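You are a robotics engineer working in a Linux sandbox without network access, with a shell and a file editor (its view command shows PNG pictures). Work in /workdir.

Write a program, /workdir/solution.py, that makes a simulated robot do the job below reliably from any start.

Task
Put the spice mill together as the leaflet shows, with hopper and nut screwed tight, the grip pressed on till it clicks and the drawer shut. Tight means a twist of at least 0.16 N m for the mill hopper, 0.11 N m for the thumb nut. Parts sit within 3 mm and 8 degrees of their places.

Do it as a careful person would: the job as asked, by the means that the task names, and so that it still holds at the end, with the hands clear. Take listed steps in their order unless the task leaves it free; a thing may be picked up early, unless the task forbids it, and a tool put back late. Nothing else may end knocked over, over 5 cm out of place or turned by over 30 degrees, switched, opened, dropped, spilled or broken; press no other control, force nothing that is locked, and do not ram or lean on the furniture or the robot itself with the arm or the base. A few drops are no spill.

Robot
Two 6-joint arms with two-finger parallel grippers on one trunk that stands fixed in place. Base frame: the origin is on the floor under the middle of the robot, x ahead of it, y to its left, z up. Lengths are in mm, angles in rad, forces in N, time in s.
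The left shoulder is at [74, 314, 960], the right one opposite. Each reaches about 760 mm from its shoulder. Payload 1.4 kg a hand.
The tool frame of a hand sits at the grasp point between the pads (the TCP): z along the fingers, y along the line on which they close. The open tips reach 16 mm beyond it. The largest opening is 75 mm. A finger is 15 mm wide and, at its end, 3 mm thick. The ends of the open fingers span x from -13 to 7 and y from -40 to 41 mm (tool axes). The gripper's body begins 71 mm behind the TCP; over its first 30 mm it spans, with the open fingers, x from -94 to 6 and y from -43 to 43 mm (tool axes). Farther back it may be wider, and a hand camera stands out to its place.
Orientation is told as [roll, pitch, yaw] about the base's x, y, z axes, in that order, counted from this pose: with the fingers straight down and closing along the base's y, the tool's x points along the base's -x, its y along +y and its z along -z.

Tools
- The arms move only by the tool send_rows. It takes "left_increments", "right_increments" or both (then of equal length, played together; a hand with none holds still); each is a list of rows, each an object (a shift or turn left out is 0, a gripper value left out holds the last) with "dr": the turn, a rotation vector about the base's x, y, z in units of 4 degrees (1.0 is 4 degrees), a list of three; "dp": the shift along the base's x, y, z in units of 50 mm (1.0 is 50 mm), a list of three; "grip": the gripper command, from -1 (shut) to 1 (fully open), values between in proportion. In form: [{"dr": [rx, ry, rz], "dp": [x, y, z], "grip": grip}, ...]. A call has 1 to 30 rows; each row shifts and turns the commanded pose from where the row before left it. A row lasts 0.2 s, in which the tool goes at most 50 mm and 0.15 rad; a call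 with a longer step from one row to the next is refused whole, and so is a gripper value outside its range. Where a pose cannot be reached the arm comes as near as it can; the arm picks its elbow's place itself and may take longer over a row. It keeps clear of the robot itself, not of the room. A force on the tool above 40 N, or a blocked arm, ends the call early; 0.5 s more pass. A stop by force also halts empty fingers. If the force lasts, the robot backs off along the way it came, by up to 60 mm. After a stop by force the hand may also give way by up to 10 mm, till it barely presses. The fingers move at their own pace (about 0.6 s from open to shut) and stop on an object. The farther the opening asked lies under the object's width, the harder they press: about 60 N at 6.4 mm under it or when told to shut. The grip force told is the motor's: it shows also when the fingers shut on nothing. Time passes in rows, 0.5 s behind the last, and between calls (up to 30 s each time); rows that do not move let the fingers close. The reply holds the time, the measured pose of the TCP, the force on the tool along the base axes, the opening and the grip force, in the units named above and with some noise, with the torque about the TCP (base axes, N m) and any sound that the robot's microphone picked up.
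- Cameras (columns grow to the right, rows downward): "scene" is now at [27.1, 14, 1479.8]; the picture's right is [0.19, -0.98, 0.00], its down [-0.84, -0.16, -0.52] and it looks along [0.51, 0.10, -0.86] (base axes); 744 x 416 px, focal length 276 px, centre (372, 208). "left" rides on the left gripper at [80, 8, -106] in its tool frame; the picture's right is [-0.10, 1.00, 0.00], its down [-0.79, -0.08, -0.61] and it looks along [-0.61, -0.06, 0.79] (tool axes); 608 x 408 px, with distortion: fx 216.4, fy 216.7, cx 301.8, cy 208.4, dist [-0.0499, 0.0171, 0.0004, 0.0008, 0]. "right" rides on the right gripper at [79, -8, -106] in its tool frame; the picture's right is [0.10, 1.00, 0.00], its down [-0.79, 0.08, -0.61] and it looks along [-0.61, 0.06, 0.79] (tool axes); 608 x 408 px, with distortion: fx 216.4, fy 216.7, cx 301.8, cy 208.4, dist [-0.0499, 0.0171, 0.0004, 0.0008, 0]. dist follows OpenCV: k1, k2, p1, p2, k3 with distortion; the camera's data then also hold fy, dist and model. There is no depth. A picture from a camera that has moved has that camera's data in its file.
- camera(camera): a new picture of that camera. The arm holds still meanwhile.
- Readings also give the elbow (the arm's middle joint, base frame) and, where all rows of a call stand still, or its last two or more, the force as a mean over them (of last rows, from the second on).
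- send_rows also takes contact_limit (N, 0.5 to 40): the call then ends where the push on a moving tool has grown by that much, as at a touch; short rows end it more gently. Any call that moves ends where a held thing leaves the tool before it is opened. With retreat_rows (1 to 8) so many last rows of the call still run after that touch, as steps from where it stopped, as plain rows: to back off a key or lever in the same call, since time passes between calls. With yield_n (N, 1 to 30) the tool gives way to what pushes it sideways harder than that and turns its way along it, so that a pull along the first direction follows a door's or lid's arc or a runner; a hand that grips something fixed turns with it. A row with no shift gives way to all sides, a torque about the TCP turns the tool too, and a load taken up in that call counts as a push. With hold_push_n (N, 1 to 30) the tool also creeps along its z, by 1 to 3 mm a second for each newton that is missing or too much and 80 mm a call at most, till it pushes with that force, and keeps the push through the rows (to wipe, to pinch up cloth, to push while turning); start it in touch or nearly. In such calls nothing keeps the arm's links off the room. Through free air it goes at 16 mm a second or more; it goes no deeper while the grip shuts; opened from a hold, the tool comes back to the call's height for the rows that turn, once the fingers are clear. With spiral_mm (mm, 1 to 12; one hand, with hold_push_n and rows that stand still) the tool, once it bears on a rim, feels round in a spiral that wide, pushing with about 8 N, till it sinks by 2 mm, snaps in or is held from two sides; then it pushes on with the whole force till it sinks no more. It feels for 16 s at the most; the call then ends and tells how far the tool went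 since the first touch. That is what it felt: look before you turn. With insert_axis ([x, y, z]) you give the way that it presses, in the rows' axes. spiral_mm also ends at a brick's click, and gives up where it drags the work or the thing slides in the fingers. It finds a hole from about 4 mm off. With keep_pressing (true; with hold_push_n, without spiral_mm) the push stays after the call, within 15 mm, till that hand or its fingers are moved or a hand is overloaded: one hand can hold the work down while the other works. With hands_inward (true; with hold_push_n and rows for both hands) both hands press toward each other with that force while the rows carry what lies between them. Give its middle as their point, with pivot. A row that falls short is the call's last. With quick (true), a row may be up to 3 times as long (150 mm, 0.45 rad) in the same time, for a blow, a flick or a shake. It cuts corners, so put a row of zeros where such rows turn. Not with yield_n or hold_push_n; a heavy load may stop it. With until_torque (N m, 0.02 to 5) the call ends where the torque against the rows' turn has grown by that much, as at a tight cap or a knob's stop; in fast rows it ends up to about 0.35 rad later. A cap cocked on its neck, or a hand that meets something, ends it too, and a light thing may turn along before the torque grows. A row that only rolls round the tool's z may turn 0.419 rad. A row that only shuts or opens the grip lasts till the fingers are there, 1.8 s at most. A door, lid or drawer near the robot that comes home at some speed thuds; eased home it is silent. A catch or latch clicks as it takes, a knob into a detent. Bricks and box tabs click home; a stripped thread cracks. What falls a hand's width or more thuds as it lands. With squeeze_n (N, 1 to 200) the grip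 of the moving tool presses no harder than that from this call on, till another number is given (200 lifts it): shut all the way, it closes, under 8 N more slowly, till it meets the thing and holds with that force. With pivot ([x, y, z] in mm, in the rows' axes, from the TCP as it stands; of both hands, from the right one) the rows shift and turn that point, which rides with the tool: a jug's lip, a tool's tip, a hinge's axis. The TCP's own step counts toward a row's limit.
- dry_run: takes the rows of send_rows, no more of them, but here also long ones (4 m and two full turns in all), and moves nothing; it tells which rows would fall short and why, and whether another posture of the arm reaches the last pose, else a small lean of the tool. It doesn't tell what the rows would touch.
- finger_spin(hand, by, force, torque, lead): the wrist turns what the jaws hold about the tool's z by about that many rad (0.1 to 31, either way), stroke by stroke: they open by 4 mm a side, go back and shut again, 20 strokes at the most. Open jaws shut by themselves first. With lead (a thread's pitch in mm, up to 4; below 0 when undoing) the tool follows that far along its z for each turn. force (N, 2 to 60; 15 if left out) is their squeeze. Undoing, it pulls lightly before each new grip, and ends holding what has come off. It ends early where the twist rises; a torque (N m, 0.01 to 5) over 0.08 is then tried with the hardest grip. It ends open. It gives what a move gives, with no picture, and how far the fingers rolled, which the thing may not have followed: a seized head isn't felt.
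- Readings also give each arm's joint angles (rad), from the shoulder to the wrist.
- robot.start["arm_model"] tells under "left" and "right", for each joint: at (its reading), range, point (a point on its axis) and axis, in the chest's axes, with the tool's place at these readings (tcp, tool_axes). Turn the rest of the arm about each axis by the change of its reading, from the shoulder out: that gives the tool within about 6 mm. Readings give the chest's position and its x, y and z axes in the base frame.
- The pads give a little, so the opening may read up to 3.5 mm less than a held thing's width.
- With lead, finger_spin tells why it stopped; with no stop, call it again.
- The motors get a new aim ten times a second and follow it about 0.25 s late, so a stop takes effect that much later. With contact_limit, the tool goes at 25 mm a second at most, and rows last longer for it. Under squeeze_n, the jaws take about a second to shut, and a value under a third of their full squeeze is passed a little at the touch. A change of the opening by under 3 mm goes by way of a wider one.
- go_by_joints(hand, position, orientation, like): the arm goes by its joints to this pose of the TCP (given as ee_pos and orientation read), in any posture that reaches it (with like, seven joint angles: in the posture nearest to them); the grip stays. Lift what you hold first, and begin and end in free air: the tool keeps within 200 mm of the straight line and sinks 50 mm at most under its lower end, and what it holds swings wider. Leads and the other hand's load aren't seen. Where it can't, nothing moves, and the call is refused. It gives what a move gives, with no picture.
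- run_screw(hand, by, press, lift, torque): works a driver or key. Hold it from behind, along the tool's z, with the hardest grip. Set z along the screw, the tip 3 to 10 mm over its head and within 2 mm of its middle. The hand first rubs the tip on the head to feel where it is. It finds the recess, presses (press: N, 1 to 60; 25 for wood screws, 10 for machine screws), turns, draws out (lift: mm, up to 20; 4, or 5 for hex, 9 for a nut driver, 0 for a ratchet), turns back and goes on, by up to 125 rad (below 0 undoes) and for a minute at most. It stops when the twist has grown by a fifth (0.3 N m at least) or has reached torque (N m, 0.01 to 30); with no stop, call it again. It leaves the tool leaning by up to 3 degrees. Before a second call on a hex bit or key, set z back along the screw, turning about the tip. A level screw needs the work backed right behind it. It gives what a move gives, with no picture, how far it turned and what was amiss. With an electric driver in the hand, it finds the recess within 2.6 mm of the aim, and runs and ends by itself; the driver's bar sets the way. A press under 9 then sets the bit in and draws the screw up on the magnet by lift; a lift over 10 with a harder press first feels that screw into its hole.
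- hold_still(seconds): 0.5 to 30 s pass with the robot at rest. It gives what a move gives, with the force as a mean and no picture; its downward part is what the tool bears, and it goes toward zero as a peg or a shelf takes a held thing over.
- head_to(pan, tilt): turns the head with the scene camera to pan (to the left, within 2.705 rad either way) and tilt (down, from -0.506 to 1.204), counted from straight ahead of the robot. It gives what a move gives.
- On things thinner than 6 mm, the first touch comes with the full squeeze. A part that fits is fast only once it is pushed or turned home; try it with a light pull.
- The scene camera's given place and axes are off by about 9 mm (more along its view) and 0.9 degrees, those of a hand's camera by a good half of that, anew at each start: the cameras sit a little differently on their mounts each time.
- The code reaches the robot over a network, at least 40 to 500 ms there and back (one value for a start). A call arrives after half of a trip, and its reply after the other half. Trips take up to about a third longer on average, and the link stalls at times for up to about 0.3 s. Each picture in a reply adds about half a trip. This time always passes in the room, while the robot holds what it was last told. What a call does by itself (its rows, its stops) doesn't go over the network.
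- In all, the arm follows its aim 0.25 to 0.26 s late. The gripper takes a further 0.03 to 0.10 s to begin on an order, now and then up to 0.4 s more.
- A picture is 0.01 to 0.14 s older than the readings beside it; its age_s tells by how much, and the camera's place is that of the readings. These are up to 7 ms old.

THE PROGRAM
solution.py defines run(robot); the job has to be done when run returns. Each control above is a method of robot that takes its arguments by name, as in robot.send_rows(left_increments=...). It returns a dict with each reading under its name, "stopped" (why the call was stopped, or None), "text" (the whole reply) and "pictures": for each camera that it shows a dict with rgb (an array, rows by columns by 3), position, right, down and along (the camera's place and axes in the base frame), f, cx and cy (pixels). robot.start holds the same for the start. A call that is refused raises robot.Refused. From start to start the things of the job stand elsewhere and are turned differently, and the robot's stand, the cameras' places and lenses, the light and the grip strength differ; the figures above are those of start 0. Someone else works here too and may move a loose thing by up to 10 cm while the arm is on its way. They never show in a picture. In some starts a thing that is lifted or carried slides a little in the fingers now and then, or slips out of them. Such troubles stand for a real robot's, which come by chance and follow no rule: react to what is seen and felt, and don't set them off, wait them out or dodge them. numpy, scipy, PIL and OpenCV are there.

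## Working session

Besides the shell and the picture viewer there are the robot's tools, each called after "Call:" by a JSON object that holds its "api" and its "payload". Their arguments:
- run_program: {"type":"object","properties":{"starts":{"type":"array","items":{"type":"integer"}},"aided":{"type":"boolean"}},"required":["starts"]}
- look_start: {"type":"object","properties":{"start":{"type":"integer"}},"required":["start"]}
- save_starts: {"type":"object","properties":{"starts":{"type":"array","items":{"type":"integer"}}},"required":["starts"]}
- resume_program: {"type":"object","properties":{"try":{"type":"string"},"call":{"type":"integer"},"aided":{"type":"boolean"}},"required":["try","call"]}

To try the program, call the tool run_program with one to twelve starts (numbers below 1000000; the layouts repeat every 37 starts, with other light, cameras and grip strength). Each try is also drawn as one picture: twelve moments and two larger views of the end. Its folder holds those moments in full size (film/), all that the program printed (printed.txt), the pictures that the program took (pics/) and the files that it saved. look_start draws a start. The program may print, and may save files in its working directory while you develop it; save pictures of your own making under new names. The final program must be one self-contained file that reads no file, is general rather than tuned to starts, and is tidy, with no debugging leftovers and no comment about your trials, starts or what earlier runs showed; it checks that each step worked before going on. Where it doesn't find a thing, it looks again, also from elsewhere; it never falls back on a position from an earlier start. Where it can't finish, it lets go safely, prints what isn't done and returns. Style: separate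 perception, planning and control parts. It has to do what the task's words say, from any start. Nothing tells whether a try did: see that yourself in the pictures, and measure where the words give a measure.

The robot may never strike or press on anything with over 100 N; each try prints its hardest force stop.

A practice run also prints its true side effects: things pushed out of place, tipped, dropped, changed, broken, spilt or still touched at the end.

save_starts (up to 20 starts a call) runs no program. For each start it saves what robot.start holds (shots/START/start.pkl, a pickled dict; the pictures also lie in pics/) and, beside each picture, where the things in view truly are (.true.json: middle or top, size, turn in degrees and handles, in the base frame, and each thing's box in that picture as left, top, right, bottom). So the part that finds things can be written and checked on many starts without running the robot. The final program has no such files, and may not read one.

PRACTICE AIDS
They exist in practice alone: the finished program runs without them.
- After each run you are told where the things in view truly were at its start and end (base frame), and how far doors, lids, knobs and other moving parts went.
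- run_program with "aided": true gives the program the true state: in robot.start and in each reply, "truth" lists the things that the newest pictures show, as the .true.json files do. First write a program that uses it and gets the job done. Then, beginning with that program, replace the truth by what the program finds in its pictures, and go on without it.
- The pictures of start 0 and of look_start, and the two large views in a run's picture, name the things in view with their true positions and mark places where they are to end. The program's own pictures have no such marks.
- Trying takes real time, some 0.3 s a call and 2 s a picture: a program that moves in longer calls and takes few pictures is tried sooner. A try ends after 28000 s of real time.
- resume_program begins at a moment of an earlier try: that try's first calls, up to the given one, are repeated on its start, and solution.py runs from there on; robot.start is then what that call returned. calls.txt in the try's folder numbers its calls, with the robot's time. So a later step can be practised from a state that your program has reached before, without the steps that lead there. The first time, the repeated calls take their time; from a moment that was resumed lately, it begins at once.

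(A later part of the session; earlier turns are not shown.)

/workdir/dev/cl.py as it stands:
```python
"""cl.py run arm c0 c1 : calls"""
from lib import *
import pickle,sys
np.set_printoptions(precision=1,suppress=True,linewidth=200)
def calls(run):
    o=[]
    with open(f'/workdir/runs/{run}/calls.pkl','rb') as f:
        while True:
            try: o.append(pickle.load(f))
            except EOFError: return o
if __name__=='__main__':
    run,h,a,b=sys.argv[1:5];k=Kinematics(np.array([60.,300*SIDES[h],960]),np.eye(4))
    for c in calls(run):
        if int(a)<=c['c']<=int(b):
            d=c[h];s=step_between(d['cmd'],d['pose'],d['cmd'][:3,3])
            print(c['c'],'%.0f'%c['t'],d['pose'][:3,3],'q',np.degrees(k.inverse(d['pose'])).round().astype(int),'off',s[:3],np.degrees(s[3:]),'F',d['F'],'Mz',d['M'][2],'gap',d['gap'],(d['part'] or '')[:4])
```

```bash
cd /workdir/dev; python3 cl.py 029_start136 right 351 466 | cut -c1-150; python3 cl.py 029_start136 left 357 359;python3 cl.py 029_start136 left 440 460 | tail -5
```

```text
351 657 [575.1  -7.7 954.6] q [27 46 55 36 13 16] off [-0.7 -3.7 -9. ] [-0.6  0.6 -0.2] F [1.5, 0.5, -0.2] Mz 0.04 gap 22.3 thum
352 658 [577.7  -6.9 943.8] q [27 46 57 33 13 16] off [ 0.6 -1.7  1.9] [-0.1 -0.5 -0.1] F [-1.5, 0.1, 1.2] Mz 0.01 gap 22.3 thum
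353 660 [577.6  -6.8 944. ] q [27 46 57 34 13 16] off [ 0.5 -1.6  2.1] [-0.1 -0.5 -0. ] F [-0.4, 0.0, 0.8] Mz -0.01 gap 22.3 thum
354 664 [578.2  -7.9 944. ] q [27 46 58 33 13 16] off [ 1.1 -2.7  2.1] [-0.1 -0.6 -0.2] F [1.1, 1.7, 0.7] Mz -0.01 gap 22.3 thum
356 666 [578.   -7.2 943.7] q [27 46 57 34 13 16] off [ 0.9 -2.   1.8] [-0.2 -0.5 -0.2] F [-1.0, -0.3, 1.0] Mz 0.02 gap 22.3 thum
357 667 [578.   -7.2 943.8] q [27 46 57 33 13 16] off [ 0.9 -2.   1.9] [-0.1 -0.6 -0.1] F [-0.3, 0.1, 1.4] Mz -0.02 gap 22.3 thum
358 668 [578.   -7.2 943.7] q [27 46 57 33 13 16] off [ 0.9 -2.   1.8] [-0.1 -0.6 -0.1] F [0.2, -0.4, 1.3] Mz -0.01 gap 22.3 thum
359 669 [578.   -7.2 943.7] q [27 46 57 33 13 16] off [ 0.9 -2.   1.8] [-0.1 -0.6 -0.1] F [-0.2, 0.1, 1.3] Mz 0.0 gap 22.3 thum
360 672 [573.4  -3.5 943.7] q [ 36  54  41  49 -28 -31] off [ 5.7 -3.4 -4.5] [ 0.1 -0.7 -0.2] F [-3.7, -3.7, -2.9] Mz 0.06 gap 22.3 thum
361 673 [572.3  -4.7 944.5] q [ 36  53  42  48 -28 -31] off [ 3.4 -3.1 -9. ] [-0.1  0.2 -0.1] F [1.7, 0.8, 0.8] Mz 0.01 gap 36.1 
362 676 [573.1  -8.6 951.2] q [24 57 33 56 30 38] off [-0.5 -1.2 -1.7] [-0.3 -0.2 -0. ] F [-4.9, -2.8, -0.5] Mz 0.0 gap 36.1 
363 677 [574.7  -9.  949. ] q [24 57 33 56 30 38] off [-0.5 -1.5 -1.9] [-0.5 -0.2 -0.2] F [-2.2, -0.5, -0.9] Mz 0.0 gap 36.1 
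364 678 [576.7  -7.4 946.1] q [24 58 33 55 31 38] off [-0.4  0.1 -2.7] [-0.3 -0.4 -0.1] F [4.8, 1.4, 1.3] Mz -0.01 gap 36.1 
365 679 [576.8  -8.5 944.4] q [23 58 33 55 31 39] off [-1.1 -0.2 -3.7] [-0.4 -0.3  0. ] F [-5.1, -2.4, -1.3] Mz 0.04 gap 36.1 
366 680 [578.3  -9.4 945.6] q [23 58 32 55 31 38] off [ 0.4 -1.1 -2.5] [-0.2 -0.4 -0.1] F [0.0, 0.2, 1.1] Mz -0.05 gap 22.1 
367 683 [574.2  -2.7 944.4] q [ 36  55  38  50 -28 -31] off [ 1.5 -2.5  3.6] [ 0.3 -0.6  0.2] F [2.8, 2.2, 1.1] Mz 0.05 gap 21.9 thum
368 684 [574.8  -3.3 944.7] q [ 35  56  38  51 -27 -31] off [ 0.2 -2.3 -2.5] [-0.3  0.   0.1] F [-0.6, -0.3, -1.6] Mz 0.0 gap 36.1 
369 687 [576.9  -8.2 944.6] q [23 58 32 55 31 38] off [-1.4  0.5 -1.5] [-0.1 -0.3  0. ] F [-6.0, -3.2, -1.4] Mz 0.0 gap 36.1 
370 688 [578.9  -9.9 945.9] q [23 59 30 57 31 39] off [ 0.6 -1.2 -0.2] [-0.  -0.3  0. ] F [0.7, 0.7, 1.8] Mz 0.0 gap 21.9 
371 692 [574.4  -2.9 944.2] q [ 36  56  38  51 -28 -31] off [ 1.6 -2.3  4.7] [ 0.1 -0.7  0.3] F [1.5, 0.2, 1.3] Mz 0.08 gap 21.9 thum
372 693 [575.6  -4.1 943.6] q [ 35  56  38  50 -28 -30] off [ 0.7 -2.5 -2.2] [-0.2 -0.2  0. ] F [3.4, 3.7, 0.6] Mz -0.01 gap 35.9 
373 696 [579.   -9.7 944.4] q [23 59 31 56 31 39] off [ 0.5 -0.7 -0.3] [-0.1 -0.4 -0.1] F [4.1, 1.1, 0.2] Mz -0.03 gap 35.9 
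374 697 [579.2  -9.8 942.7] q [23 59 31 56 31 38] off [ 0.7 -0.8 -2. ] [-0.3 -0.4 -0.2] F [0.4, 0.6, 0.0] Mz 0.0 gap 22.3 
375 700 [573.5  -2.4 940.7] q [ 36  55  40  49 -28 -31] off [ 0.9 -1.9  1.4] [ 0.2 -0.7  0.3] F [-4.9, -4.4, 0.2] Mz 0.07 gap 22.3 thum
376 701 [575.   -2.9 941.1] q [ 36  55  39  49 -28 -31] off [ 1.  -2.1 -1.3] [-0.1 -0.2 -0. ] F [-0.5, -0.1, 0.6] Mz -0.02 gap 36.3 
377 704 [578.2 -10.1 942.1] q [23 59 32 55 31 39] off [-0.2 -1.3 -2.3] [-0.3 -0.3  0.1] F [-6.4, -1.6, -0.6] Mz 0.0 gap 36.3 
378 705 [578.8 -10.1 943.4] q [23 59 31 56 31 39] off [ 0.4 -1.3 -1. ] [-0.3 -0.4 -0.1] F [0.0, 0.2, -0.2] Mz 0.0 gap 22.5 
379 709 [573.9  -3.  941.5] q [ 36  55  40  49 -28 -31] off [ 1.2 -3.   1.8] [ 0.2 -0.6  0.4] F [-3.4, -2.7, -0.4] Mz 0.04 gap 22.3 thum
380 710 [574.6  -3.3 941. ] q [ 35  55  39  49 -27 -31] off [ 0.1 -2.3 -2.8] [-0.2  0.1  0. ] F [0.3, 1.0, 0.4] Mz 0.0 gap 36.3 
381 713 [579.   -9.  941.8] q [23 59 33 55 31 38] off [ 0.6 -0.5 -3. ] [ 0.  -0.2 -0.3] F [5.8, 1.9, 0.4] Mz -0.02 gap 36.3 
382 714 [578.8  -9.9 942.4] q [23 59 31 56 31 39] off [ 0.4 -1.4 -2.4] [-0.2 -0.1 -0. ] F [0.1, -1.0, 0.2] Mz -0.03 gap 22.5 
383 717 [573.5  -2.6 940.6] q [ 36  55  39  50 -28 -31] off [ 1.  -2.5  0.4] [ 0.1 -0.4  0.2] F [-5.7, -4.9, 0.7] Mz 0.04 gap 22.5 thum
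384 718 [574.4  -2.9 940.5] q [ 36  56  38  50 -28 -31] off [ 0.6 -2.2 -3.1] [-0.3  0.  -0. ] F [1.2, -0.7, 0.1] Mz 0.0 gap 36.6 
385 721 [577.1  -7.7 943.6] q [24 58 32 55 31 39] off [-1.2  0.7 -1.7] [-0.4 -0.5  0.1] F [4.6, 1.3, 1.3] Mz 0.01 gap 36.6 
386 722 [579.   -9.9 943.2] q [23 59 32 55 31 38] off [ 0.7 -1.5 -2.1] [-0.2 -0.3 -0.3] F [-1.2, 0.1, -0.1] Mz -0.01 gap 22.8 
387 726 [574.8  -3.1 942.2] q [ 36  56  37  51 -28 -31] off [ 1.9 -2.7  2.7] [ 0.  -0.4  0.1] F [2.1, 1.7, 1.8] Mz 0.04 gap 22.8 thum
388 727 [575.8  -3.7 941.9] q [ 35  56  37  51 -28 -31] off [ 0.5 -2.1 -2.8] [-0.3  0.   0.1] F [-0.2, -0.3, -0.5] Mz -0.04 gap 36.8 
389 730 [577.8 -10.  942.8] q [23 58 33 55 31 38] off [-0.8 -1.1 -2. ] [-0.4 -0.3 -0.4] F [-4.4, -1.3, -1.0] Mz 0.0 gap 36.8 
390 731 [579.3  -9.3 941.1] q [23 58 34 54 31 38] off [ 0.7 -0.4 -3.7] [-0.1 -0.6 -0.3] F [0.8, 0.5, 1.4] Mz -0.02 gap 22.8 
391 734 [574.9  -2.9 939.3] q [ 36  56  39  50 -28 -31] off [ 2.2 -2.6  1.1] [ 0.1 -0.7 -0. ] F [-2.9, -3.1, 0.2] Mz 0.06 gap 22.8 thum
392 736 [575.8  -3.7 939.3] q [ 35  56  38  50 -28 -31] off [ 0.4 -2.5 -1.5] [-0.2 -0.1 -0.2] F [-1.4, -1.5, -0.1] Mz 0.02 gap 36.8 
393 738 [578.8  -9.8 941.1] q [23 59 32 55 31 39] off [ 0.4 -1.1 -2.5] [-0.3 -0.4 -0. ] F [-5.7, -3.4, -1.0] Mz -0.04 gap 36.8 
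394 740 [579.   -9.8 941.4] q [23 59 32 55 31 39] off [ 0.6 -1.1 -2.2] [-0.4 -0.5 -0.1] F [0.3, -1.7, 0.6] Mz 0.02 gap 23.0 
395 743 [574.6  -4.1 940. ] q [ 35  55  40  49 -27 -31] off [ 2.  -4.1  1.3] [ 0.3 -0.5  0.2] F [-0.1, -0.5, 0.3] Mz 0.01 gap 23.0 thum
396 744 [575.2  -5.3 940.3] q [ 35  55  40  49 -27 -30] off [ 0.1 -3.2 -1.9] [-0.3 -0.2 -0. ] F [0.4, -0.6, 0.6] Mz 0.0 gap 36.8 
397 747 [576.9 -10.6 941.9] q [23 57 35 54 31 38] off [-1.4 -2.1 -2.2] [-0.1 -0.3 -0.2] F [-3.4, -0.3, -1.4] Mz -0.05 gap 36.8 
398 748 [576.3  -9.5 934.8] q [23 58 35 54 31 39] off [-1.1 -2.6 -5.6] [-0.1  0.1 -0.1] F [3.7, 1.5, 0.7] Mz -0.03 gap 36.8 
399 749 [577.1 -10.3 933.7] q [23 58 35 54 31 39] off [-0.4 -3.1 -5.5] [-0.1 -0.  -0.2] F [-5.5, -2.1, -1.8] Mz -0.03 gap 36.8 
400 750 [577.   -8.1 935.7] q [23 58 34 54 31 39] off [-0.1 -1.7 -3.2] [ 0.1 -0.3 -0.1] F [5.0, 1.5, 0.4] Mz 0.02 gap 36.8 
401 751 [577.7  -8.9 934.8] q [23 58 35 53 31 38] off [ 0.6 -2.5 -4.1] [ 0.1 -0.4 -0.2] F [1.0, -0.6, -0.7] Mz 0.01 gap 23.0 
402 755 [573.4  -2.2 933.3] q [ 36  55  41  49 -28 -31] off [ 1.  -2.  -0.5] [ 0.4 -0.5  0.3] F [-2.8, -2.8, 0.3] Mz 0.08 gap 23.0 thum
403 756 [574.3  -3.6 933.5] q [ 35  55  41  48 -27 -31] off [ 0.6 -3.3  2.8] [ 0.1 -0.6  0. ] F [0.0, 1.3, 1.0] Mz -0.01 gap 36.1 
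404 759 [576.5  -8.9 935.2] q [23 58 34 54 31 38] off [-1.7 -0.4 -3.7] [-0.3 -0.2 -0.1] F [4.0, 1.8, 1.0] Mz -0.03 gap 36.1 
405 760 [578.1 -11.  935.3] q [23 59 33 55 31 39] off [-0.2 -2.3 -3.6] [-0.3 -0.2 -0.3] F [-2.0, -0.6, 0.6] Mz 0.03 gap 36.1 
406 761 [577.3  -8.5 938.9] q [23 59 33 55 31 39] off [ 0.5 -2.8 -6.8] [-0.3  0.1 -0.1] F [2.7, 0.9, 0.4] Mz 0.0 gap 36.1 
407 761 [577.5  -7.5 940.5] q [24 59 33 55 31 39] off [-0.2 -0.5 -6.1] [-0.   0.1  0.1] F [6.3, 2.3, 1.9] Mz 0.03 gap 36.1 
408 762 [577.8  -9.2 939.1] q [23 58 34 54 31 39] off [ 0.1 -2.2 -7.5] [-0.1  0.1  0.2] F [1.0, 0.4, -0.7] Mz -0.01 gap 23.0 
409 766 [573.5  -2.6 937.3] q [ 36  56  39  50 -28 -31] off [ 0.7 -2.   0.1] [ 0.2 -0.2  0.1] F [-3.7, -3.7, 1.4] Mz 0.07 gap 23.0 thum
410 768 [574.9  -3.1 935.4] q [ 35  56  38  50 -28 -31] off [ 0.8 -1.9 -2.9] [-0.2 -0.1  0.1] F [-0.6, -0.6, 0.3] Mz -0.01 gap 36.1 
411 770 [579.3 -10.5 941.8] q [23 58 33 55 31 38] off [ 0.7 -1.5 -0.3] [-0.2 -0.6 -0.2] F [4.8, 2.0, 1.5] Mz -0.05 gap 36.1 
412 772 [579.1 -10.5 941.2] q [23 59 32 55 30 38] off [ 0.5 -1.5 -0.9] [-0.4 -0.4 -0.3] F [-1.1, -1.2, -0.5] Mz -0.01 gap 23.0 
413 776 [572.9  -2.3 939.2] q [ 36  55  39  50 -28 -31] off [ 0.3 -2.2  2.6] [-0.1 -0.5  0.3] F [-5.5, -4.2, -0.5] Mz 0.08 gap 23.0 thum
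414 777 [574.   -3.3 939. ] q [ 36  56  39  50 -28 -31] off [ 0.8 -2.9 -0.8] [-0.1 -0.2 -0.1] F [-0.5, -0.6, 0.4] Mz -0.02 gap 35.9 
415 780 [577.8  -9.7 938.8] q [23 58 34 54 31 38] off [-0.5 -1.2 -2.9] [-0.4 -0.3 -0.3] F [-6.3, -2.3, -1.0] Mz -0.01 gap 35.9 
416 781 [578.1  -9.7 939.3] q [23 58 34 54 30 38] off [-0.1 -1.3 -2. ] [-0.4 -0.4 -0.4] F [-2.1, -0.1, -0.3] Mz -0.04 gap 35.9 
417 782 [578.1  -9.4 939.7] q [23 59 32 56 31 39] off [ 0.  -1.2 -1.1] [-0.5 -0.3 -0.3] F [-1.0, -0.4, 0.8] Mz 0.0 gap 35.9 
418 783 [579.2  -8.7 938.7] q [23 59 33 54 31 39] off [ 1.1 -0.5 -2.1] [-0.  -0.6 -0.1] F [0.0, 0.1, -0.6] Mz -0.01 gap 22.8 
419 786 [574.7  -2.9 936.7] q [ 35  55  41  48 -27 -30] off [ 2.3 -3.4  0.4] [ 0.2 -0.6  0.2] F [-6.2, -5.2, -0.1] Mz 0.04 gap 22.8 thum
420 787 [575.1  -4.6 934.4] q [ 35  55  41  48 -27 -30] off [ 0.1 -4.2 -2.9] [-0.5 -0.  -0.2] F [0.3, -0.3, 0.2] Mz 0.0 gap 36.8 
421 790 [577.8  -9.7 939.9] q [23 57 36 53 31 38] off [-0.5 -1.8 -2.1] [ 0.  -0.4 -0.3] F [-3.7, -1.2, -1.0] Mz -0.04 gap 36.8 
422 791 [577.1  -8.4 937.7] q [23 59 33 55 31 39] off [-0.3 -1.8 -3.3] [-0.   0.  -0.1] F [-0.5, 0.1, 0.6] Mz 0.0 gap 36.8 
423 792 [579.1  -9.3 938.2] q [23 59 33 55 31 39] off [ -1.5  -1.  -10.8] [-0.4  0.7  0.1] F [0.6, -0.2, -0.5] Mz 0.02 gap 36.8 
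424 792 [576.4  -8.4 939.6] q [24 58 34 55 31 38] off [ -1.   -1.8 -10.2] [-0.5  0.5 -0. ] F [-5.1, -1.8, -1.6] Mz 0.03 gap 36.8 
425 794 [577.8  -9.2 940.8] q [23 58 34 54 31 38] off [ 0.4 -2.6 -9. ] [-0.3  0.1  0. ] F [0.3, -0.3, 0.1] Mz 0.01 gap 22.8 
426 798 [573.9  -3.7 938.7] q [ 35  56  39  50 -27 -30] off [ 1.3 -3.6  0.6] [-0.  -0.2  0.2] F [-4.9, -4.1, -0.4] Mz 0.05 gap 22.8 thum
427 799 [574.7  -3.4 938.9] q [ 35  56  38  51 -27 -30] off [ 0.4 -1.6 -2.4] [-0.4 -0.1 -0. ] F [-0.2, -1.2, -0.3] Mz 0.01 gap 35.9 
428 802 [578.9 -10.5 941.8] q [23 58 33 55 31 39] off [ 0.5 -2.  -1.7] [-0.1 -0.3 -0.1] F [-4.3, -1.4, -0.8] Mz -0.04 gap 35.9 
429 803 [579.7 -10.1 939.4] q [23 59 32 55 31 39] off [ 1.3 -1.6 -4.1] [-0.2 -0.2 -0.2] F [-0.1, 0.5, -0.6] Mz -0.04 gap 22.5 
430 806 [573.7  -2.9 937.6] q [ 36  54  42  48 -28 -30] off [ 1.2 -3.3 -0.5] [ 0.1 -0.7  0.3] F [-0.4, -0.3, 1.1] Mz 0.03 gap 22.5 thum
431 808 [574.1  -2.9 937.7] q [ 36  55  40  49 -28 -30] off [-0.  -2.5 -2.8] [-0.4  0.1 -0. ] F [-1.7, -1.8, -0.8] Mz 0.0 gap 36.6 
432 810 [577.6 -10.  941.1] q [23 58 34 54 31 39] off [-0.7 -2.  -2.2] [-0.1 -0.2 -0.2] F [-4.0, -1.5, -1.5] Mz -0.06 gap 36.6 
433 811 [578.8  -9.4 941.8] q [23 58 34 54 31 38] off [ 0.5 -1.4 -1.5] [-0.1 -0.6 -0.3] F [-1.1, -0.6, 0.0] Mz -0.02 gap 22.3 
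434 814 [574.3  -2.9 940.5] q [ 36  55  39  50 -28 -31] off [ 2.  -3.3  4.3] [ 0.  -0.8  0. ] F [0.0, -1.1, 1.7] Mz 0.04 gap 22.3 thum
435 816 [574.8  -3.1 940.6] q [ 36  56  38  50 -28 -31] off [ 0.5 -2.6 -1. ] [-0.3 -0.1 -0.1] F [-1.2, -0.6, 0.1] Mz 0.0 gap 36.3 
436 818 [577.6  -8.4 939.5] q [23 58 35 53 31 38] off [-0.5 -0.5 -1.8] [-0.  -0.4 -0.4] F [-4.5, -1.3, -1.2] Mz -0.03 gap 36.3 
437 820 [579.1  -8.7 940.1] q [23 58 34 54 31 38] off [ 1.  -0.8 -1.2] [ 0.1 -0.6 -0.2] F [-0.1, -0.4, -0.6] Mz 0.02 gap 22.1 
438 824 [574.9  -2.5 939.3] q [ 36  56  39  49 -28 -31] off [ 2.6 -2.6  5.2] [ 0.1 -1.1 -0.1] F [3.3, 3.4, 4.2] Mz -0.01 gap 22.1 thum
439 825 [575.   -2.4 933. ] q [ 36  56  39  49 -28 -31] off [ 0.1 -2.  -5.5] [-0.2  0.  -0.2] F [0.8, 1.0, 0.7] Mz 0.01 gap 36.1 
440 828 [577.8  -8.9 937.2] q [23 58 34 54 31 38] off [-0.4 -0.8 -2. ] [-0.2 -0.3 -0.4] F [-1.6, -0.5, 0.0] Mz -0.03 gap 36.1 
441 829 [577.6  -8.6 937.7] q [23 58 34 54 31 38] off [-0.7 -0.4 -1.5] [-0.2 -0.3 -0.4] F [-1.2, 0.1, -0.6] Mz -0.02 gap 36.1 
442 830 [578.5  -8.1 942.8] q [23 59 32 55 31 39] off [-0.1  0.3 -2.2] [-0.1 -0.  -0.2] F [-2.2, 0.0, -0.7] Mz 0.0 gap 36.1 
443 830 [579.5  -8.3 942.3] q [23 59 32 55 31 39] off [ 0.9  0.1 -2.7] [-0.1 -0.3 -0.2] F [1.8, 1.4, 0.4] Mz -0.02 gap 21.9 
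444 834 [575.   -2.9 940.4] q [ 36  54  41  48 -28 -30] off [ 2.6 -2.1  6.3] [ 0.4 -1.4  0.2] F [-3.2, -2.4, 0.2] Mz 0.07 gap 21.9 thum
445 836 [575.3  -3.7 939.9] q [ 36  55  41  48 -28 -30] off [ 0.1 -2.1  0. ] [-0.  -0.2 -0.2] F [0.0, -0.4, 0.2] Mz -0.02 gap 35.9 
446 838 [578.  -10.  935.9] q [23 58 36 53 31 39] off [-0.5 -1.1 -3.5] [-0.1 -0.3 -0.3] F [4.1, 2.0, 0.6] Mz -0.07 gap 35.9 
447 839 [577.3  -8.3 935. ] q [23 58 36 53 31 38] off [-0.  -1.9 -5.9] [-0.2 -0.2 -0.5] F [1.5, -0.1, -0.6] Mz 0.0 gap 35.9 
448 840 [577.8  -9.9 934.4] q [23 58 36 53 31 39] off [-0.9 -1.1 -4.5] [-0.2 -0.3 -0.3] F [1.5, 0.1, 1.1] Mz -0.02 gap 35.9 
449 841 [577.9  -9.7 932.8] q [23 59 34 54 31 39] off [-0.5 -1.1 -4.6] [-0.3 -0.1 -0.4] F [-2.5, -0.7, -1.4] Mz 0.0 gap 35.9 
450 842 [578.9 -10.1 932.3] q [23 58 36 53 31 39] off [ 0.5 -1.5 -5.1] [-0.  -0.4 -0.4] F [-0.6, -0.9, 0.9] Mz 0.04 gap 22.3 
451 845 [574.4  -4.6 931.7] q [32 47 57 34 -9 -7] off [ 1.9 -4.4 -2.2] [ 0.1  0.5 25.7] F [0.9, 0.5, 1.0] Mz -0.02 gap 22.3 thum
452 846 [573.1  -3.9 931.7] q [ 32  47  56  35 -11 -10] off [-1.7 -2.2 -7.6] [-0.8  1.   0.8] F [-4.6, -3.5, -3.8] Mz 0.14 gap 22.3 thum
453 847 [571.9  -3.8 932.6] q [ 33  48  55  36 -14 -13] off [-1.2 -1.6 -5.7] [-0.7  0.5  1.2] F [0.5, -0.6, -2.2] Mz 0.18 gap 22.3 thum
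454 848 [571.   -3.9 932.5] q [ 34  49  52  39 -17 -16] off [-3.  -2.9 -3.6] [-0.8  0.9  1.3] F [-1.3, -3.2, -1.4] Mz 0.19 gap 22.3 thum
455 849 [569.9  -3.2 933. ] q [ 34  51  50  42 -20 -20] off [-3.7 -2.5 -3.1] [-0.5  1.1  1.4] F [0.9, -0.8, -1.6] Mz 0.24 gap 22.3 thum
456 850 [570.   -3.2 932.5] q [ 34  51  49  42 -20 -20] off [-3.6 -2.5 -3.6] [-0.5  1.1  1.5] F [-1.2, -1.6, -1.2] Mz 0.2 gap 22.3 thum
457 850 [570.   -3.2 932.5] q [ 34  51  49  42 -20 -20] off [-3.6 -2.5 -3.6] [-0.5  1.1  1.5] F [-0.7, -2.0, -0.3] Mz 0.19 gap 22.3 thum
458 851 [569.7  -2.8 932.3] q [ 35  53  45  46 -22 -24] off [-3.5 -2.4 -3.7] [-0.5  1.5  1.5] F [-4.6, -4.8, -1.6] Mz 0.31 gap 22.3 thum
459 852 [569.5  -2.7 932.7] q [ 35  53  45  46 -22 -24] off [-3.7 -2.3 -3.3] [-0.5  1.4  1.5] F [-1.1, -2.8, -0.7] Mz 0.22 gap 22.3 thum
460 853 [569.5  -2.7 932.7] q [ 35  53  45  46 -22 -24] off [-3.7 -2.3 -3.3] [-0.5  1.4  1.5] F [-1.0, -3.0, 0.2] Mz 0.24 gap 22.3 thum
461 854 [569.6  -2.5 932.5] q [ 35  53  44  47 -22 -24] off [-0.5 -1.9  0.2] [-0.   0.1  0.3] F [1.7, 1.7, 0.0] Mz 0.09 gap 22.3 thum
462 855 [569.8  -2.7 932.4] q [ 35  53  44  47 -22 -24] off [-0.3 -2.1  0.1] [-0.   0.1  0.3] F [-0.3, -1.1, -0.3] Mz 0.05 gap 22.3 thum
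463 856 [569.8  -2.7 932.4] q [ 35  54  44  47 -22 -24] off [-0.3 -2.1  0.1] [-0.   0.2  0.3] F [0.1, -0.6, 0.3] Mz 0.0 gap 22.3 thum
464 858 [571.2  -1.8 931.9] q [ 35  54  42  48 -22 -23] off [ 0.9 -1.1 -0.1] [-0.1 -0.4 -0.2] F [0.5, 1.0, 0.4] Mz -0.02 gap 37.3 
466 859 [571.5  -2.  950.3] q [ 35  56  35  53 -21 -23] off [ 0.3 -0.8  3.2] [ 0.4 -0.7 -0.3] F [-3.2, -2.1, -1.7] Mz -0.01 gap 37.3 
357 667 [576.4 100.2 923.7] q [ -6  46  78  12 -71 -43] off [-0.5  1.7  2.4] [-0.4 -0.1  0.4] F [-0.7, -0.6, 0.9] Mz -0.03 gap 35.6 
358 668 [580.5  78.9 918.2] q [ -8  47  77   7 -69 -39] off [-0.9  2.1  2.8] [-0.3 -0.2  0.4] F [-1.0, 0.1, 0.0] Mz -0.02 gap 35.6 
359 669 [581.   78.8 918.7] q [ -8  47  77   7 -69 -39] off [-0.4  2.   3.3] [-0.3 -0.4  0.4] F [-0.5, 0.5, 0.7] Mz -0.02 gap 22.8 
456 850 [586.6  79.3 916.7] q [ -8  47  77   6 -67 -39] off [5.2 2.5 1.3] [ 0.4 -1.7  1.4] F [1.9, -0.3, -1.0] Mz -0.01 gap 23.0 
457 850 [586.7  79.4 916.8] q [ -8  47  77   5 -67 -39] off [5.3 2.6 1.4] [ 0.4 -1.7  1.5] F [1.6, -0.6, -0.9] Mz 0.02 gap 23.0 
458 851 [588.2  79.7 916.8] q [ -8  47  77   5 -67 -39] off [6.8 2.9 1.4] [ 0.5 -2.1  1.8] F [2.3, -1.1, -1.1] Mz -0.01 gap 23.0 
459 852 [588.3  79.7 916.8] q [ -8  47  77   5 -67 -39] off [6.9 2.9 1.4] [ 0.5 -2.1  1.8] F [2.7, -0.4, -0.2] Mz -0.01 gap 23.0 
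460 853 [588.3  79.7 916.9] q [ -8  47  77   5 -67 -39] off [6.9 2.9 1.5] [ 0.5 -2.1  1.8] F [1.7, -0.8, -0.3] Mz -0.04 gap 23.0 
```

```bash
cd /workdir; grep -h "TIGHT" runs/02[4-9]*/log.txt | awk '{print $6}' | sort -n | tr '\n' ' '; echo; grep -h "VERIFY thumb" runs/02[6-9]*/log.txt | cut -c18-130; for s in 121 125; do echo == $s; awk '/MOVE grip/{f=1} f' runs/029_start$s/log.txt | grep -v '^[23]' | cut -c3-220; done
```

```text
2.00 2.00 2.01 2.01 2.01 2.01 2.01 2.01 2.02 2.02 2.02 2.02 2.02 2.02 2.03 2.05 2.12 2.39 2.55 2.70 3.93 6.35 6.39 6.39 6.40 6.41 6.43 6.43 6.44 6.45 7.37 7.37 
VERIFY thumb nut 0.82 off [-0.7 -1.4  1.7] tilt 0.5 |true foot 170.0 (seat 170.0) tilt 1
VERIFY thumb nut 0.79 off [-0.4 -1.   0.7] tilt 0.6 |true foot 170.0 (seat 170.0) tilt 1
VERIFY thumb nut 0.81 off [0.1 0.7 0.4] tilt 0.5 |true foot 170.0 (seat 170.0) tilt 1
VERIFY thumb nut 0.74 off [ 0.1 -0.3  0.7] tilt 0.7 |true foot 170.0 (seat 170.0) tilt 1
VERIFY thumb nut 0.79 off [1.4 0.6 1. ] tilt 1.0 |true foot 170.0 (seat 170.0) tilt 1
VERIFY thumb nut 0.78 off [ 1.2  0.3 -0. ] tilt 1.2 |true foot 170.0 (seat 170.0) tilt 1
VERIFY thumb nut 0.79 off [1.1 0.4 0.8] tilt 1.7 |true foot 170.0 (seat 170.0) tilt 1
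VERIFY thumb nut 0.76 off [1.5 0.1 0.7] tilt 0.1 |true foot 170.0 (seat 170.0) tilt 1
VERIFY thumb nut 0.80 off [-0.3  1.   0.5] tilt 0.4 |true foot 170.0 (seat 170.0) tilt 1
VERIFY thumb nut 0.78 off [0.8 0.5 0.5] tilt 0.6 |true foot 170.0 (seat 170.0) tilt 1
VERIFY thumb nut 0.80 off [-1.2  0.1  3.1] tilt 1.2 |true foot 172.0 (seat 170.0) tilt 1
VERIFY thumb nut 0.77 off [1.4 0.2 0.2] tilt 0.7 |true foot 170.0 (seat 170.0) tilt 1
== 121
 913s c450 #61 MOVE grip right mount hold (0, 0, 29) pitch -33>45 gap 46 cost 1.2 to [ 473. -102.  916.]
 920s c453 #62 close grip 0.80 (0.78) at [ 387. -391.  753.] tilt 78 |true err [-8.5  0.   0.9] tilt 78
 925s c457 #62 picked gap 26.4 miss [ 0.1 -0.8 -0. ]
 934s c462 #63 held 0.74 [-0.7 -0.1 -0.1] [-0.2  0.5  0. ]; wide 0.74 [-1.6 -0.1  0.1] [-0.4  0.4  0. ] |true err [2.6 2.4 1.8] tilt 0 own tilt 0.4
 934s c462 #63 mill 0.65 [1.6 0.4 1.7] [-0.1   0.3  -0.08]
 934s c462 #63 crank seen 0.57 (0.79) turn -21.9 pin [ 65.7 -26.  154.8] |true -22
 936s c464 #64 held 0.74 [ 0.1 -0.1  1.1] [-0.1  0.1  0. ]; wide 0.75 [ 0.1 -0.1  1.1] [-0.1  0.2 -2.2] |true err [2.2 1.4 2.3] tilt 0 own tilt 0.7
 936s c464 #64 mill 0.70 [1.4 0.4 2.5] [-0.1   0.13  0.48]
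 936s c464 #64 crank seen 0.58 (0.76) turn -22.5 pin [ 65.4 -26.5 154.6] |true -22
 941s c467 #64   lower 0.0 0.0: 17.4 F [-0.9, -3.2, 4.4]
 941s c468 #65 held 0.74 [ 0.  -0.1 -0.1] [0.  0.1 0. ]; wide 0.74 [ 0.6 -0.  -0.2] [0.  0.2 0.1] |true err [0.7 2.5 0.7] tilt 5 own tilt 3.9
 941s c468 #65 mill 0.67 [-0.6  1.5  0.3] [-0.02  0.42  0.16]
 941s c468 #65 crank seen 0.50 (0.68) turn -11.1 pin [ 69.4 -12.2 155.3] |true -11
 941s c468 #65   seen at [ 2.2  1.8 18.9]
 947s c472 #65   lower 0.0 0.0: 18.9 F [0.0, -0.4, 5.0]
 947s c473 #66 held 0.75 [-0.1  0.2 -0.2] [-0.  0. -0.]; wide 0.75 [ 0.4  0.3 -0.3] [-0.1  0.1 -0. ] |true err [1.3 1.9 0.5] tilt 5 own tilt 4.4
 947s c473 #66 mill 0.66 [-0.   0.4  0.2] [0.01 0.41 0.3 ]
 947s c473 #66 crank seen 0.55 (0.72) turn 2.7 pin [ 71.5   4.  153.6] |true 3
 947s c473 #66   seen at [-1.2  6.6 20.7]
 952s c476 #66   lower 2.2 0.0: 20.0 F [0.6, -0.8, 5.8]
 958s c481 #66   lower -2.2 0.0: -6.5 F [-1.0, -1.0, 0.6]
 959s c482 #66   press 12: -12.8 None
 960s c483 #66   press 20: -17.2 None
 962s c484 #66   press 30: -19.6 None
 963s c485 #66 swung to 0.4
 964s c486 #66 STOP None heard thud
 966s c488 #67 mill 0.65 [0.1 0.4 1.6] [ 0.11  0.22 -0.08]
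 966s c488 #67 VERIFY grip 0.23 off [ 0.8 -0.4 -0.4] tilt 1.2 |true foot -8.0 (seat 164.0) tilt 78
 978s c493 #68 mill 0.76 [1.3 1.  3.2] [ 0.11  0.06 -0.25]
 978s c493 #68 INSPECT drawer 0.58 out 2.1
 986s c495 #68 END cpu 111 rss 414
== 125
 915s c441 #67 MOVE grip right mount hold (0, 0, 29) pitch -33>45 gap 46 cost 1.4 to [500. -71. 916.]
 921s c444 #68 close grip 0.74 (0.73) at [ 367. -412.  754.] tilt 79 |true err [-2.7 -1.9  0.8] tilt 78
 929s c451 #68 picked gap 26.4 miss [-2.1 -0.4  1.4]
 935s c455 #69 held 0.73 [-0.5 -0.7 -1.8] [-0.3  1.1 -0. ]; wide 0.74 [-0.8 -0.7 -1.8] [-0.5  1.4 -2.3] |true err [1.7 1.1 3.3] tilt 0 own tilt 0.9
 935s c455 #69 mill 0.59 [-0.5 -0.5  2.4] [-0.05  0.3   0.01]
 935s c455 #69 crank seen 0.56 (0.73) turn -22.5 pin [ 65.4 -26.7 154.5] |true -23
 938s c457 #70 held 0.73 [-0.   0.5  0.7] [-0.   0.3  0. ]; wide 0.73 [-0.1  0.5  0.7] [-0.1  0.4 -2.1] |true err [0.9 1.2 4.3] tilt 1 own tilt 0.9
 938s c457 #70 mill 0.63 [-0.5 -0.2  4. ] [-0.17  0.05  0.8 ]
 938s c457 #70 crank seen 0.56 (0.73) turn -23.0 pin [ 65.  -27.4 153.8] |true -23
 943s c461 #70   lower 0.0 0.0: 18.3 F [-1.1, -2.6, 4.7]
 943s c462 #71 held 0.72 [ 0.3 -0.1  0. ] [-0.1 -0.1 -0. ]; wide 0.73 [ 0.6 -0.1  0. ] [-0.2 -0.1 -0. ] |true err [1.3 2.7 2.5] tilt 6 own tilt 4.4
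 943s c462 #71 mill 0.62 [-1.8  1.6  1.5] [0.03 0.43 0.36]
 943s c462 #71 crank seen 0.53 (0.67) turn -10.3 pin [ 69.5 -11.6 155. ] |true -11
 943s c462 #71   seen at [ 1.4  1.1 19.8]
 950s c466 #71   lower 0.0 0.0: 20.2 F [-0.4, -1.9, 3.0]
 950s c467 #72 held 0.69 [-0.1  0.5 -0.1] [-0.  -0.2  0. ]; wide 0.70 [-0.1  0.4 -0.1] [ 0.5 -0.2  0. ] |true err [1.5 1.1 1.8] tilt 6 own tilt 4.6
 950s c467 #72 mill 0.64 [-1.   0.4  1.8] [-0.03  0.19  0.22]
 950s c467 #72 crank seen 0.56 (0.72) turn 2.8 pin [ 71.3   4.1 153.1] |true 2
 950s c467 #72   seen at [ 0.3  7.  21.8]
 955s c470 #72   lower 2.2 0.0: 21.6 F [0.3, 0.2, 4.5]
 960s c475 #72   lower -2.2 0.0: -4.6 F [0.1, 0.3, 0.9]
 962s c476 #72   press 12: -10.1 None
 963s c477 #72   press 20: -16.9 None
 964s c478 #72   press 30: -18.7 None
 965s c479 #72 swung to -0.0
 968s c482 #73 mill 0.63 [-0.4 -0.9  3.2] [ 0.15  0.24 -0.08]
 968s c482 #73 VERIFY grip 0.22 off [ 0.5 -0.6 -1. ] tilt 0.3 |true foot 0.0 (seat 164.0) tilt 179
 980s c487 #74 mill 0.70 [-1.   0.4  1.4] [-0.    0.06 -0.23]
 980s c487 #74 INSPECT drawer 0.57 out 2.1
 988s c489 #74 END cpu 114 rss 277
```

```bash
cd /workdir; for s in 114 119 120 122 128 133 144; do echo == $s; awk '/MOVE grip.*mount/{f=1} f' runs/029_start$s/log.txt | grep -v '^[23]' | grep -v " mill \|INSPECT\|END" | cut -c3-220; done
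```

```text
== 114
 752s c355 #50 MOVE grip left mount hold (0, 0, 29) pitch 30>30 gap 46 cost 0.1 to [427.  27. 916.]
 761s c359 #51 close grip 0.84 (0.75) at [259. -44. 774.] tilt 0 |true err [  1.9 -10.3   2.6] tilt 0
 765s c363 #51 picked gap 26.6 miss [-0.4 -0.9  1. ]
 771s c368 #52 held 0.84 [-0.3  0.1  1.5] [-0.1 -0.5 -0. ]; wide 0.84 [-1.   0.2  2. ] [-0.2 -0.9 -2.3] |true err [3.9 0.6 3. ] tilt 0 own tilt 0.5
 771s c368 #52 crank seen 0.57 (0.82) turn -11.7 pin [ 69.  -14.6 156.5] |true -11
 773s c370 #53 held 0.86 [-0.2  0.2  0.1] [-0.1 -0.3 -0. ]; wide 0.86 [-0.5  0.2  0.2] [-0.2 -0.5 -0.1] |true err [ 2.8 -0.6  3.3] tilt 0 own tilt 0.3
 773s c370 #53 crank seen 0.55 (0.78) turn -11.9 pin [ 69.2 -14.6 156.1] |true -11
 777s c372 #53 STOP None heard snap
 777s c372 #53   lower 0.0 0.0: 0.7 F [-1.3, 0.5, 3.8]
 778s c373 #53 swung to -0.2
 781s c376 #54 VERIFY grip 0.79 off [ 0.3 -0.5  2.3] tilt 1.7 |true foot 165.0 (seat 164.0) tilt 1
== 119
1028s c471 #64 MOVE grip right mount hold (0, 0, 29) pitch 30>30 gap 46 cost 0.1 to [510. -64. 916.]
1036s c474 #65 close grip 0.80 (0.68) at [ 366. -125.  771.] tilt 0 |true err [1.8 2.7 0.5] tilt 0
1042s c478 #65 picked gap 26.4 miss [-0.  -0.3  1.2]
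1050s c483 #66 held 0.78 [ 0.1 -0.8 -0.5] [-0.   0.8  0. ]; wide 0.79 [ 1.2 -0.7 -1.3] [-0.2  1.2  0. ] |true err [1.5 0.3 1.7] tilt 1 own tilt 1.1
1050s c483 #66 crank seen 0.54 (0.74) turn -11.5 pin [ 69.1 -13.7 154.6] |true -12
1054s c485 #67 held 0.77 [0.2 0.2 0.2] [ 0.2  0.2 -0. ]; wide 0.78 [ 0.9  0.3 -0.2] [ 0.3  0.4 -0. ] |true err [0.8 1.1 1.4] tilt 0 own tilt 0.8
1054s c485 #67 crank seen 0.54 (0.78) turn -11.1 pin [ 69.  -13.1 154.5] |true -12
1061s c489 #67 STOP None heard snap
1061s c489 #67   lower 0.0 0.0: 2.6 F [3.7, 0.0, 3.2]
1062s c490 #67 swung to -0.3
1066s c493 #68 VERIFY grip 0.73 off [1.5 3.1 1.6] tilt 0.6 |true foot 165.0 (seat 164.0) tilt 1
== 120
 967s c401 #55 MOVE grip right mount hold (0, 0, 29) pitch 30>30 gap 46 cost 0.1 to [414. -76. 916.]
 975s c405 #56 close grip 0.83 (0.74) at [ 526. -163.  773.] tilt 0 |true err [3.8 1.  2.1] tilt 0
 983s c410 #56 picked gap 26.5 miss [-1.1 -1.4 -2.6]
 990s c415 #57 held 0.78 [ 0.1 -0.3  1.2] [-0.1 -0.4 -0. ]; wide 0.78 [ 0.7 -0.2  0.9] [-0.2 -0.4 -0.1] |true err [1.7 1.1 2.4] tilt 0 own tilt 0.4
 990s c415 #57 crank seen 0.57 (0.73) turn 12.6 pin [ 68.8  15.2 155.9] |true 12
 993s c417 #58 held 0.79 [ 0.1 -0.4  0.2] [-0.1 -0.3 -0. ]; wide 0.79 [ 0.3 -0.4  0.1] [-0.2 -0.3  2.1] |true err [2.  0.5 2.1] tilt 0 own tilt 0.5
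 993s c417 #58 crank seen 0.60 (0.78) turn 12.6 pin [ 68.8  15.2 156.5] |true 12
1001s c421 #58 STOP None heard snap
1001s c421 #58   lower 0.0 0.0: 1.0 F [-2.5, -1.3, 4.3]
1002s c422 #58 swung to 0.0
1007s c425 #59 VERIFY grip 0.79 off [1.3 2.1 2. ] tilt 1.1 |true foot 165.0 (seat 164.0) tilt 1
== 122
 856s c459 #62 MOVE grip left mount hold (0, 0, 29) pitch 30>30 gap 46 cost 0.1 to [455.  74. 916.]
 866s c463 #63 close grip 0.86 (0.78) at [ 317. -124.  774.] tilt 0 |true err [-0.2 -4.2  3.2] tilt 0
 871s c468 #63 picked gap 26.2 miss [-0.  -0.3  1.6]
 877s c473 #64 held 0.83 [-0.3  0.5  2.1] [ 0.2 -0.1 -0. ]; wide 0.83 [-1.7  0.8  2.9] [-0.2 -0.7  0.1] |true err [ 1.2 -0.   1.6] tilt 0 own tilt 0.6
 877s c473 #64 crank seen 0.62 (0.80) turn 1.2 pin [ 71.3   1.9 154.9] |true 1
 879s c475 #65 held 0.83 [-0.4 -0.   0.3] [-0.1 -0.2  0. ]; wide 0.83 [-1.3  0.   0.7] [-0.2 -0.5 -2.3] |true err [1.4 1.7 2.4] tilt 0 own tilt 0.1
 879s c475 #65 crank seen 0.62 (0.81) turn 1.6 pin [ 71.3   2.4 155. ] |true 1
 883s c477 #65 STOP None heard snap
 883s c477 #65   lower 0.0 0.0: 1.0 F [0.5, -1.0, 5.1]
 886s c480 #66 VERIFY grip 0.80 off [1.7 0.5 1.5] tilt 0.8 |true foot 165.0 (seat 164.0) tilt 1
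== 128
1010s c549 #79 MOVE grip left mount hold (0, 0, 29) pitch 30>30 gap 46 cost 0.1 to [449. 143. 916.]
1015s c552 #80 close grip 0.79 (0.70) at [352. 327. 772.] tilt 0 |true err [ 3.5 -0.5  1.4] tilt 0
1020s c556 #80 picked gap 26.2 miss [ 0.9 -1.3 -0.1]
1027s c561 #81 held 0.82 [-0.5 -1.4  0.6] [ 0.  -0.2  0.1]; wide 0.83 [-0.9 -1.5  0.8] [ 0.4 -0.4  0.1] |true err [ 3.1 -1.3  2.2] tilt 0 own tilt 0.1
1027s c561 #81 crank seen 0.62 (0.80) turn -16.9 pin [ 68.  -20.4 155.8] |true -17
1029s c563 #82 held 0.83 [-0.2  0.3  0.4] [ 0.3  0.2 -0. ]; wide 0.83 [-0.4  0.3  0.5] [ 0.4  0.2 -0.1] |true err [ 2.6 -3.   2.5] tilt 0 own tilt 0.2
1029s c563 #82 crank seen 0.63 (0.81) turn -17.2 pin [ 68.  -20.8 156.1] |true -17
1034s c566 #82 STOP None heard snap
1034s c566 #82   lower 0.0 0.0: -0.1 F [0.1, 0.5, 3.8]
1035s c567 #82 swung to -0.2
1038s c570 #83 VERIFY grip 0.78 off [ 1.3 -0.1  1.8] tilt 1.4 |true foot 165.0 (seat 164.0) tilt 1
== 133
 841s c421 #59 MOVE grip right mount hold (0, 0, 29) pitch 30>30 gap 46 cost 0.1 to [435. -12. 916.]
 848s c424 #60 close grip 0.82 (0.71) at [ 406. -152.  773.] tilt 0 |true err [-1.9 -1.6  1.6] tilt 0
 854s c430 #60 picked gap 26.6 miss [-0.7  0.6 -0.7]
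 861s c436 #61 held 0.72 [-0.3  0.2  0.6] [ 0.1  0.2 -0. ]; wide 0.72 [-0.6  0.1  0.8] [ 0.1  0.1 -0. ] |true err [ 3.1 -2.1  2.2] tilt 0 own tilt 0.3
 861s c436 #61 crank seen 0.47 (0.68) turn -18.9 pin [ 66.9 -22.3 154.5] |true -19
 864s c438 #62 held 0.67 [-0.1 -0.2  0.1] [0.  0.1 0. ]; wide 0.67 [-0.2 -0.2  0.2] [0.  0.1 0. ] |true err [ 1.9 -0.4  2.7] tilt 0 own tilt 0.9
 864s c438 #62 crank seen 0.49 (0.71) turn -18.8 pin [ 66.8 -22.2 154.5] |true -19
 869s c442 #62   lower 0.0 0.0: 15.7 F [-0.5, -2.8, 7.1]
 869s c443 #63 held 0.70 [ 0.1  0.2 -0.1] [-0.1  0.  -0. ]; wide 0.70 [ 0.2  0.2 -0.2] [-0.2  0.  -0. ] |true err [0.3 1.1 0.7] tilt 4 own tilt 3.0
 869s c443 #63 crank seen 0.49 (0.66) turn -4.8 pin [ 70.9  -5.  152. ] |true -5
 869s c443 #63   seen at [ 0.5  0.2 19.8]
 874s c444 #63 STOP None heard snap
 878s c448 #63   lower 0.0 0.0: 6.9 F [0.4, -1.4, 5.1]
 879s c449 #63   press 12: 5.8 None
 880s c450 #63   press 20: 5.1 None
 881s c451 #63   press 30: 3.7 None
 881s c452 #64 held 0.69 [-0.5 -0.2  0.2] [0.1 1.8 0. ]; wide 0.70 [-1.9 -0.3  0.7] [ 0.1  2.5 -0. ] |true err [ 0.   0.5 -0.2] tilt 1 own tilt 1.4
 881s c452 #64 crank seen 0.42 (0.59) turn -1.1 pin [ 70.7  -1.2 154. ] |true -1
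 881s c452 #64   seen at [0.4 0.3 2.9]
 888s c457 #64   lower 2.2 0.0: 6.1 F [1.6, -2.2, 5.7]
 889s c458 #64   press 12: 5.2 None
 890s c459 #64   press 20: 5.0 None
 891s c460 #64   press 30: 4.5 None
 896s c465 #64   lower -2.2 0.0: 7.2 F [-0.1, -0.3, 4.5]
 897s c466 #64   press 12: 6.2 None
 898s c467 #64   press 20: 5.5 None
 899s c468 #64   press 30: 4.2 None
 904s c473 #64   lower 0.0 2.0: 6.7 F [1.3, -0.8, 7.9]
 905s c474 #64   press 12: 6.1 None
 906s c475 #64   press 20: 4.9 None
 907s c476 #64   press 30: 3.8 None
 907s c477 #65 held 0.65 [-0.5  0.1  0.2] [0.4 2.7 0. ]; wide 0.65 [-0.8  0.1  0.2] [ 0.8  3.5 -0. ] |true err [-0.9  0.9 -0.2] tilt 1 own tilt 1.0
 907s c477 #65 crank seen 0.45 (0.62) turn 5.7 pin [ 69.9   7.4 154.5] |true 6
 907s c477 #65   seen at [1.1 0.8 2.6]
 910s c478 #65 swung to 0.6
 913s c481 #66 VERIFY grip 0.71 off [ 1.2 -0.5  1.3] tilt 1.3 |true foot 165.0 (seat 164.0) tilt 1
== 144
 937s c475 #65 MOVE grip right mount hold (0, 0, 29) pitch 30>30 gap 46 cost 0.2 to [ 445. -143.  916.]
 944s c478 #66 close grip 0.82 (0.74) at [ 256. -148.  773.] tilt 0 |true err [-2.   1.3  1.6] tilt 0
 950s c483 #66 picked gap 26.4 miss [-1.5 -0.6 -0.6]
 956s c488 #67 held 0.83 [-0.1  0.4  0.4] [-0.  -0.6  0. ]; wide 0.83 [0.5 0.6 0.1] [-0.4 -0.6 -0. ] |true err [ 2.5 -0.8  0.9] tilt 1 own tilt 0.9
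 956s c488 #67 crank seen 0.60 (0.81) turn -12.7 pin [ 69.2 -15.2 154. ] |true -13
 959s c490 #68 held 0.81 [ 0.  -0.3  0.1] [ 0.2 -0.3  0. ]; wide 0.81 [ 0.6 -0.2 -0.1] [ 0.2 -0.2  0. ] |true err [1.7 0.6 1.8] tilt 1 own tilt 0.2
 959s c490 #68 crank seen 0.60 (0.80) turn -12.4 pin [ 69.2 -14.8 154. ] |true -13
 965s c494 #68 STOP None heard snap
 965s c494 #68   lower 0.0 0.0: 2.3 F [0.4, -2.1, 5.7]
 966s c495 #68 swung to -0.0
 969s c498 #69 VERIFY grip 0.81 off [0.8 1.1 2.2] tilt 0.1 |true foot 166.0 (seat 164.0) tilt 0
```

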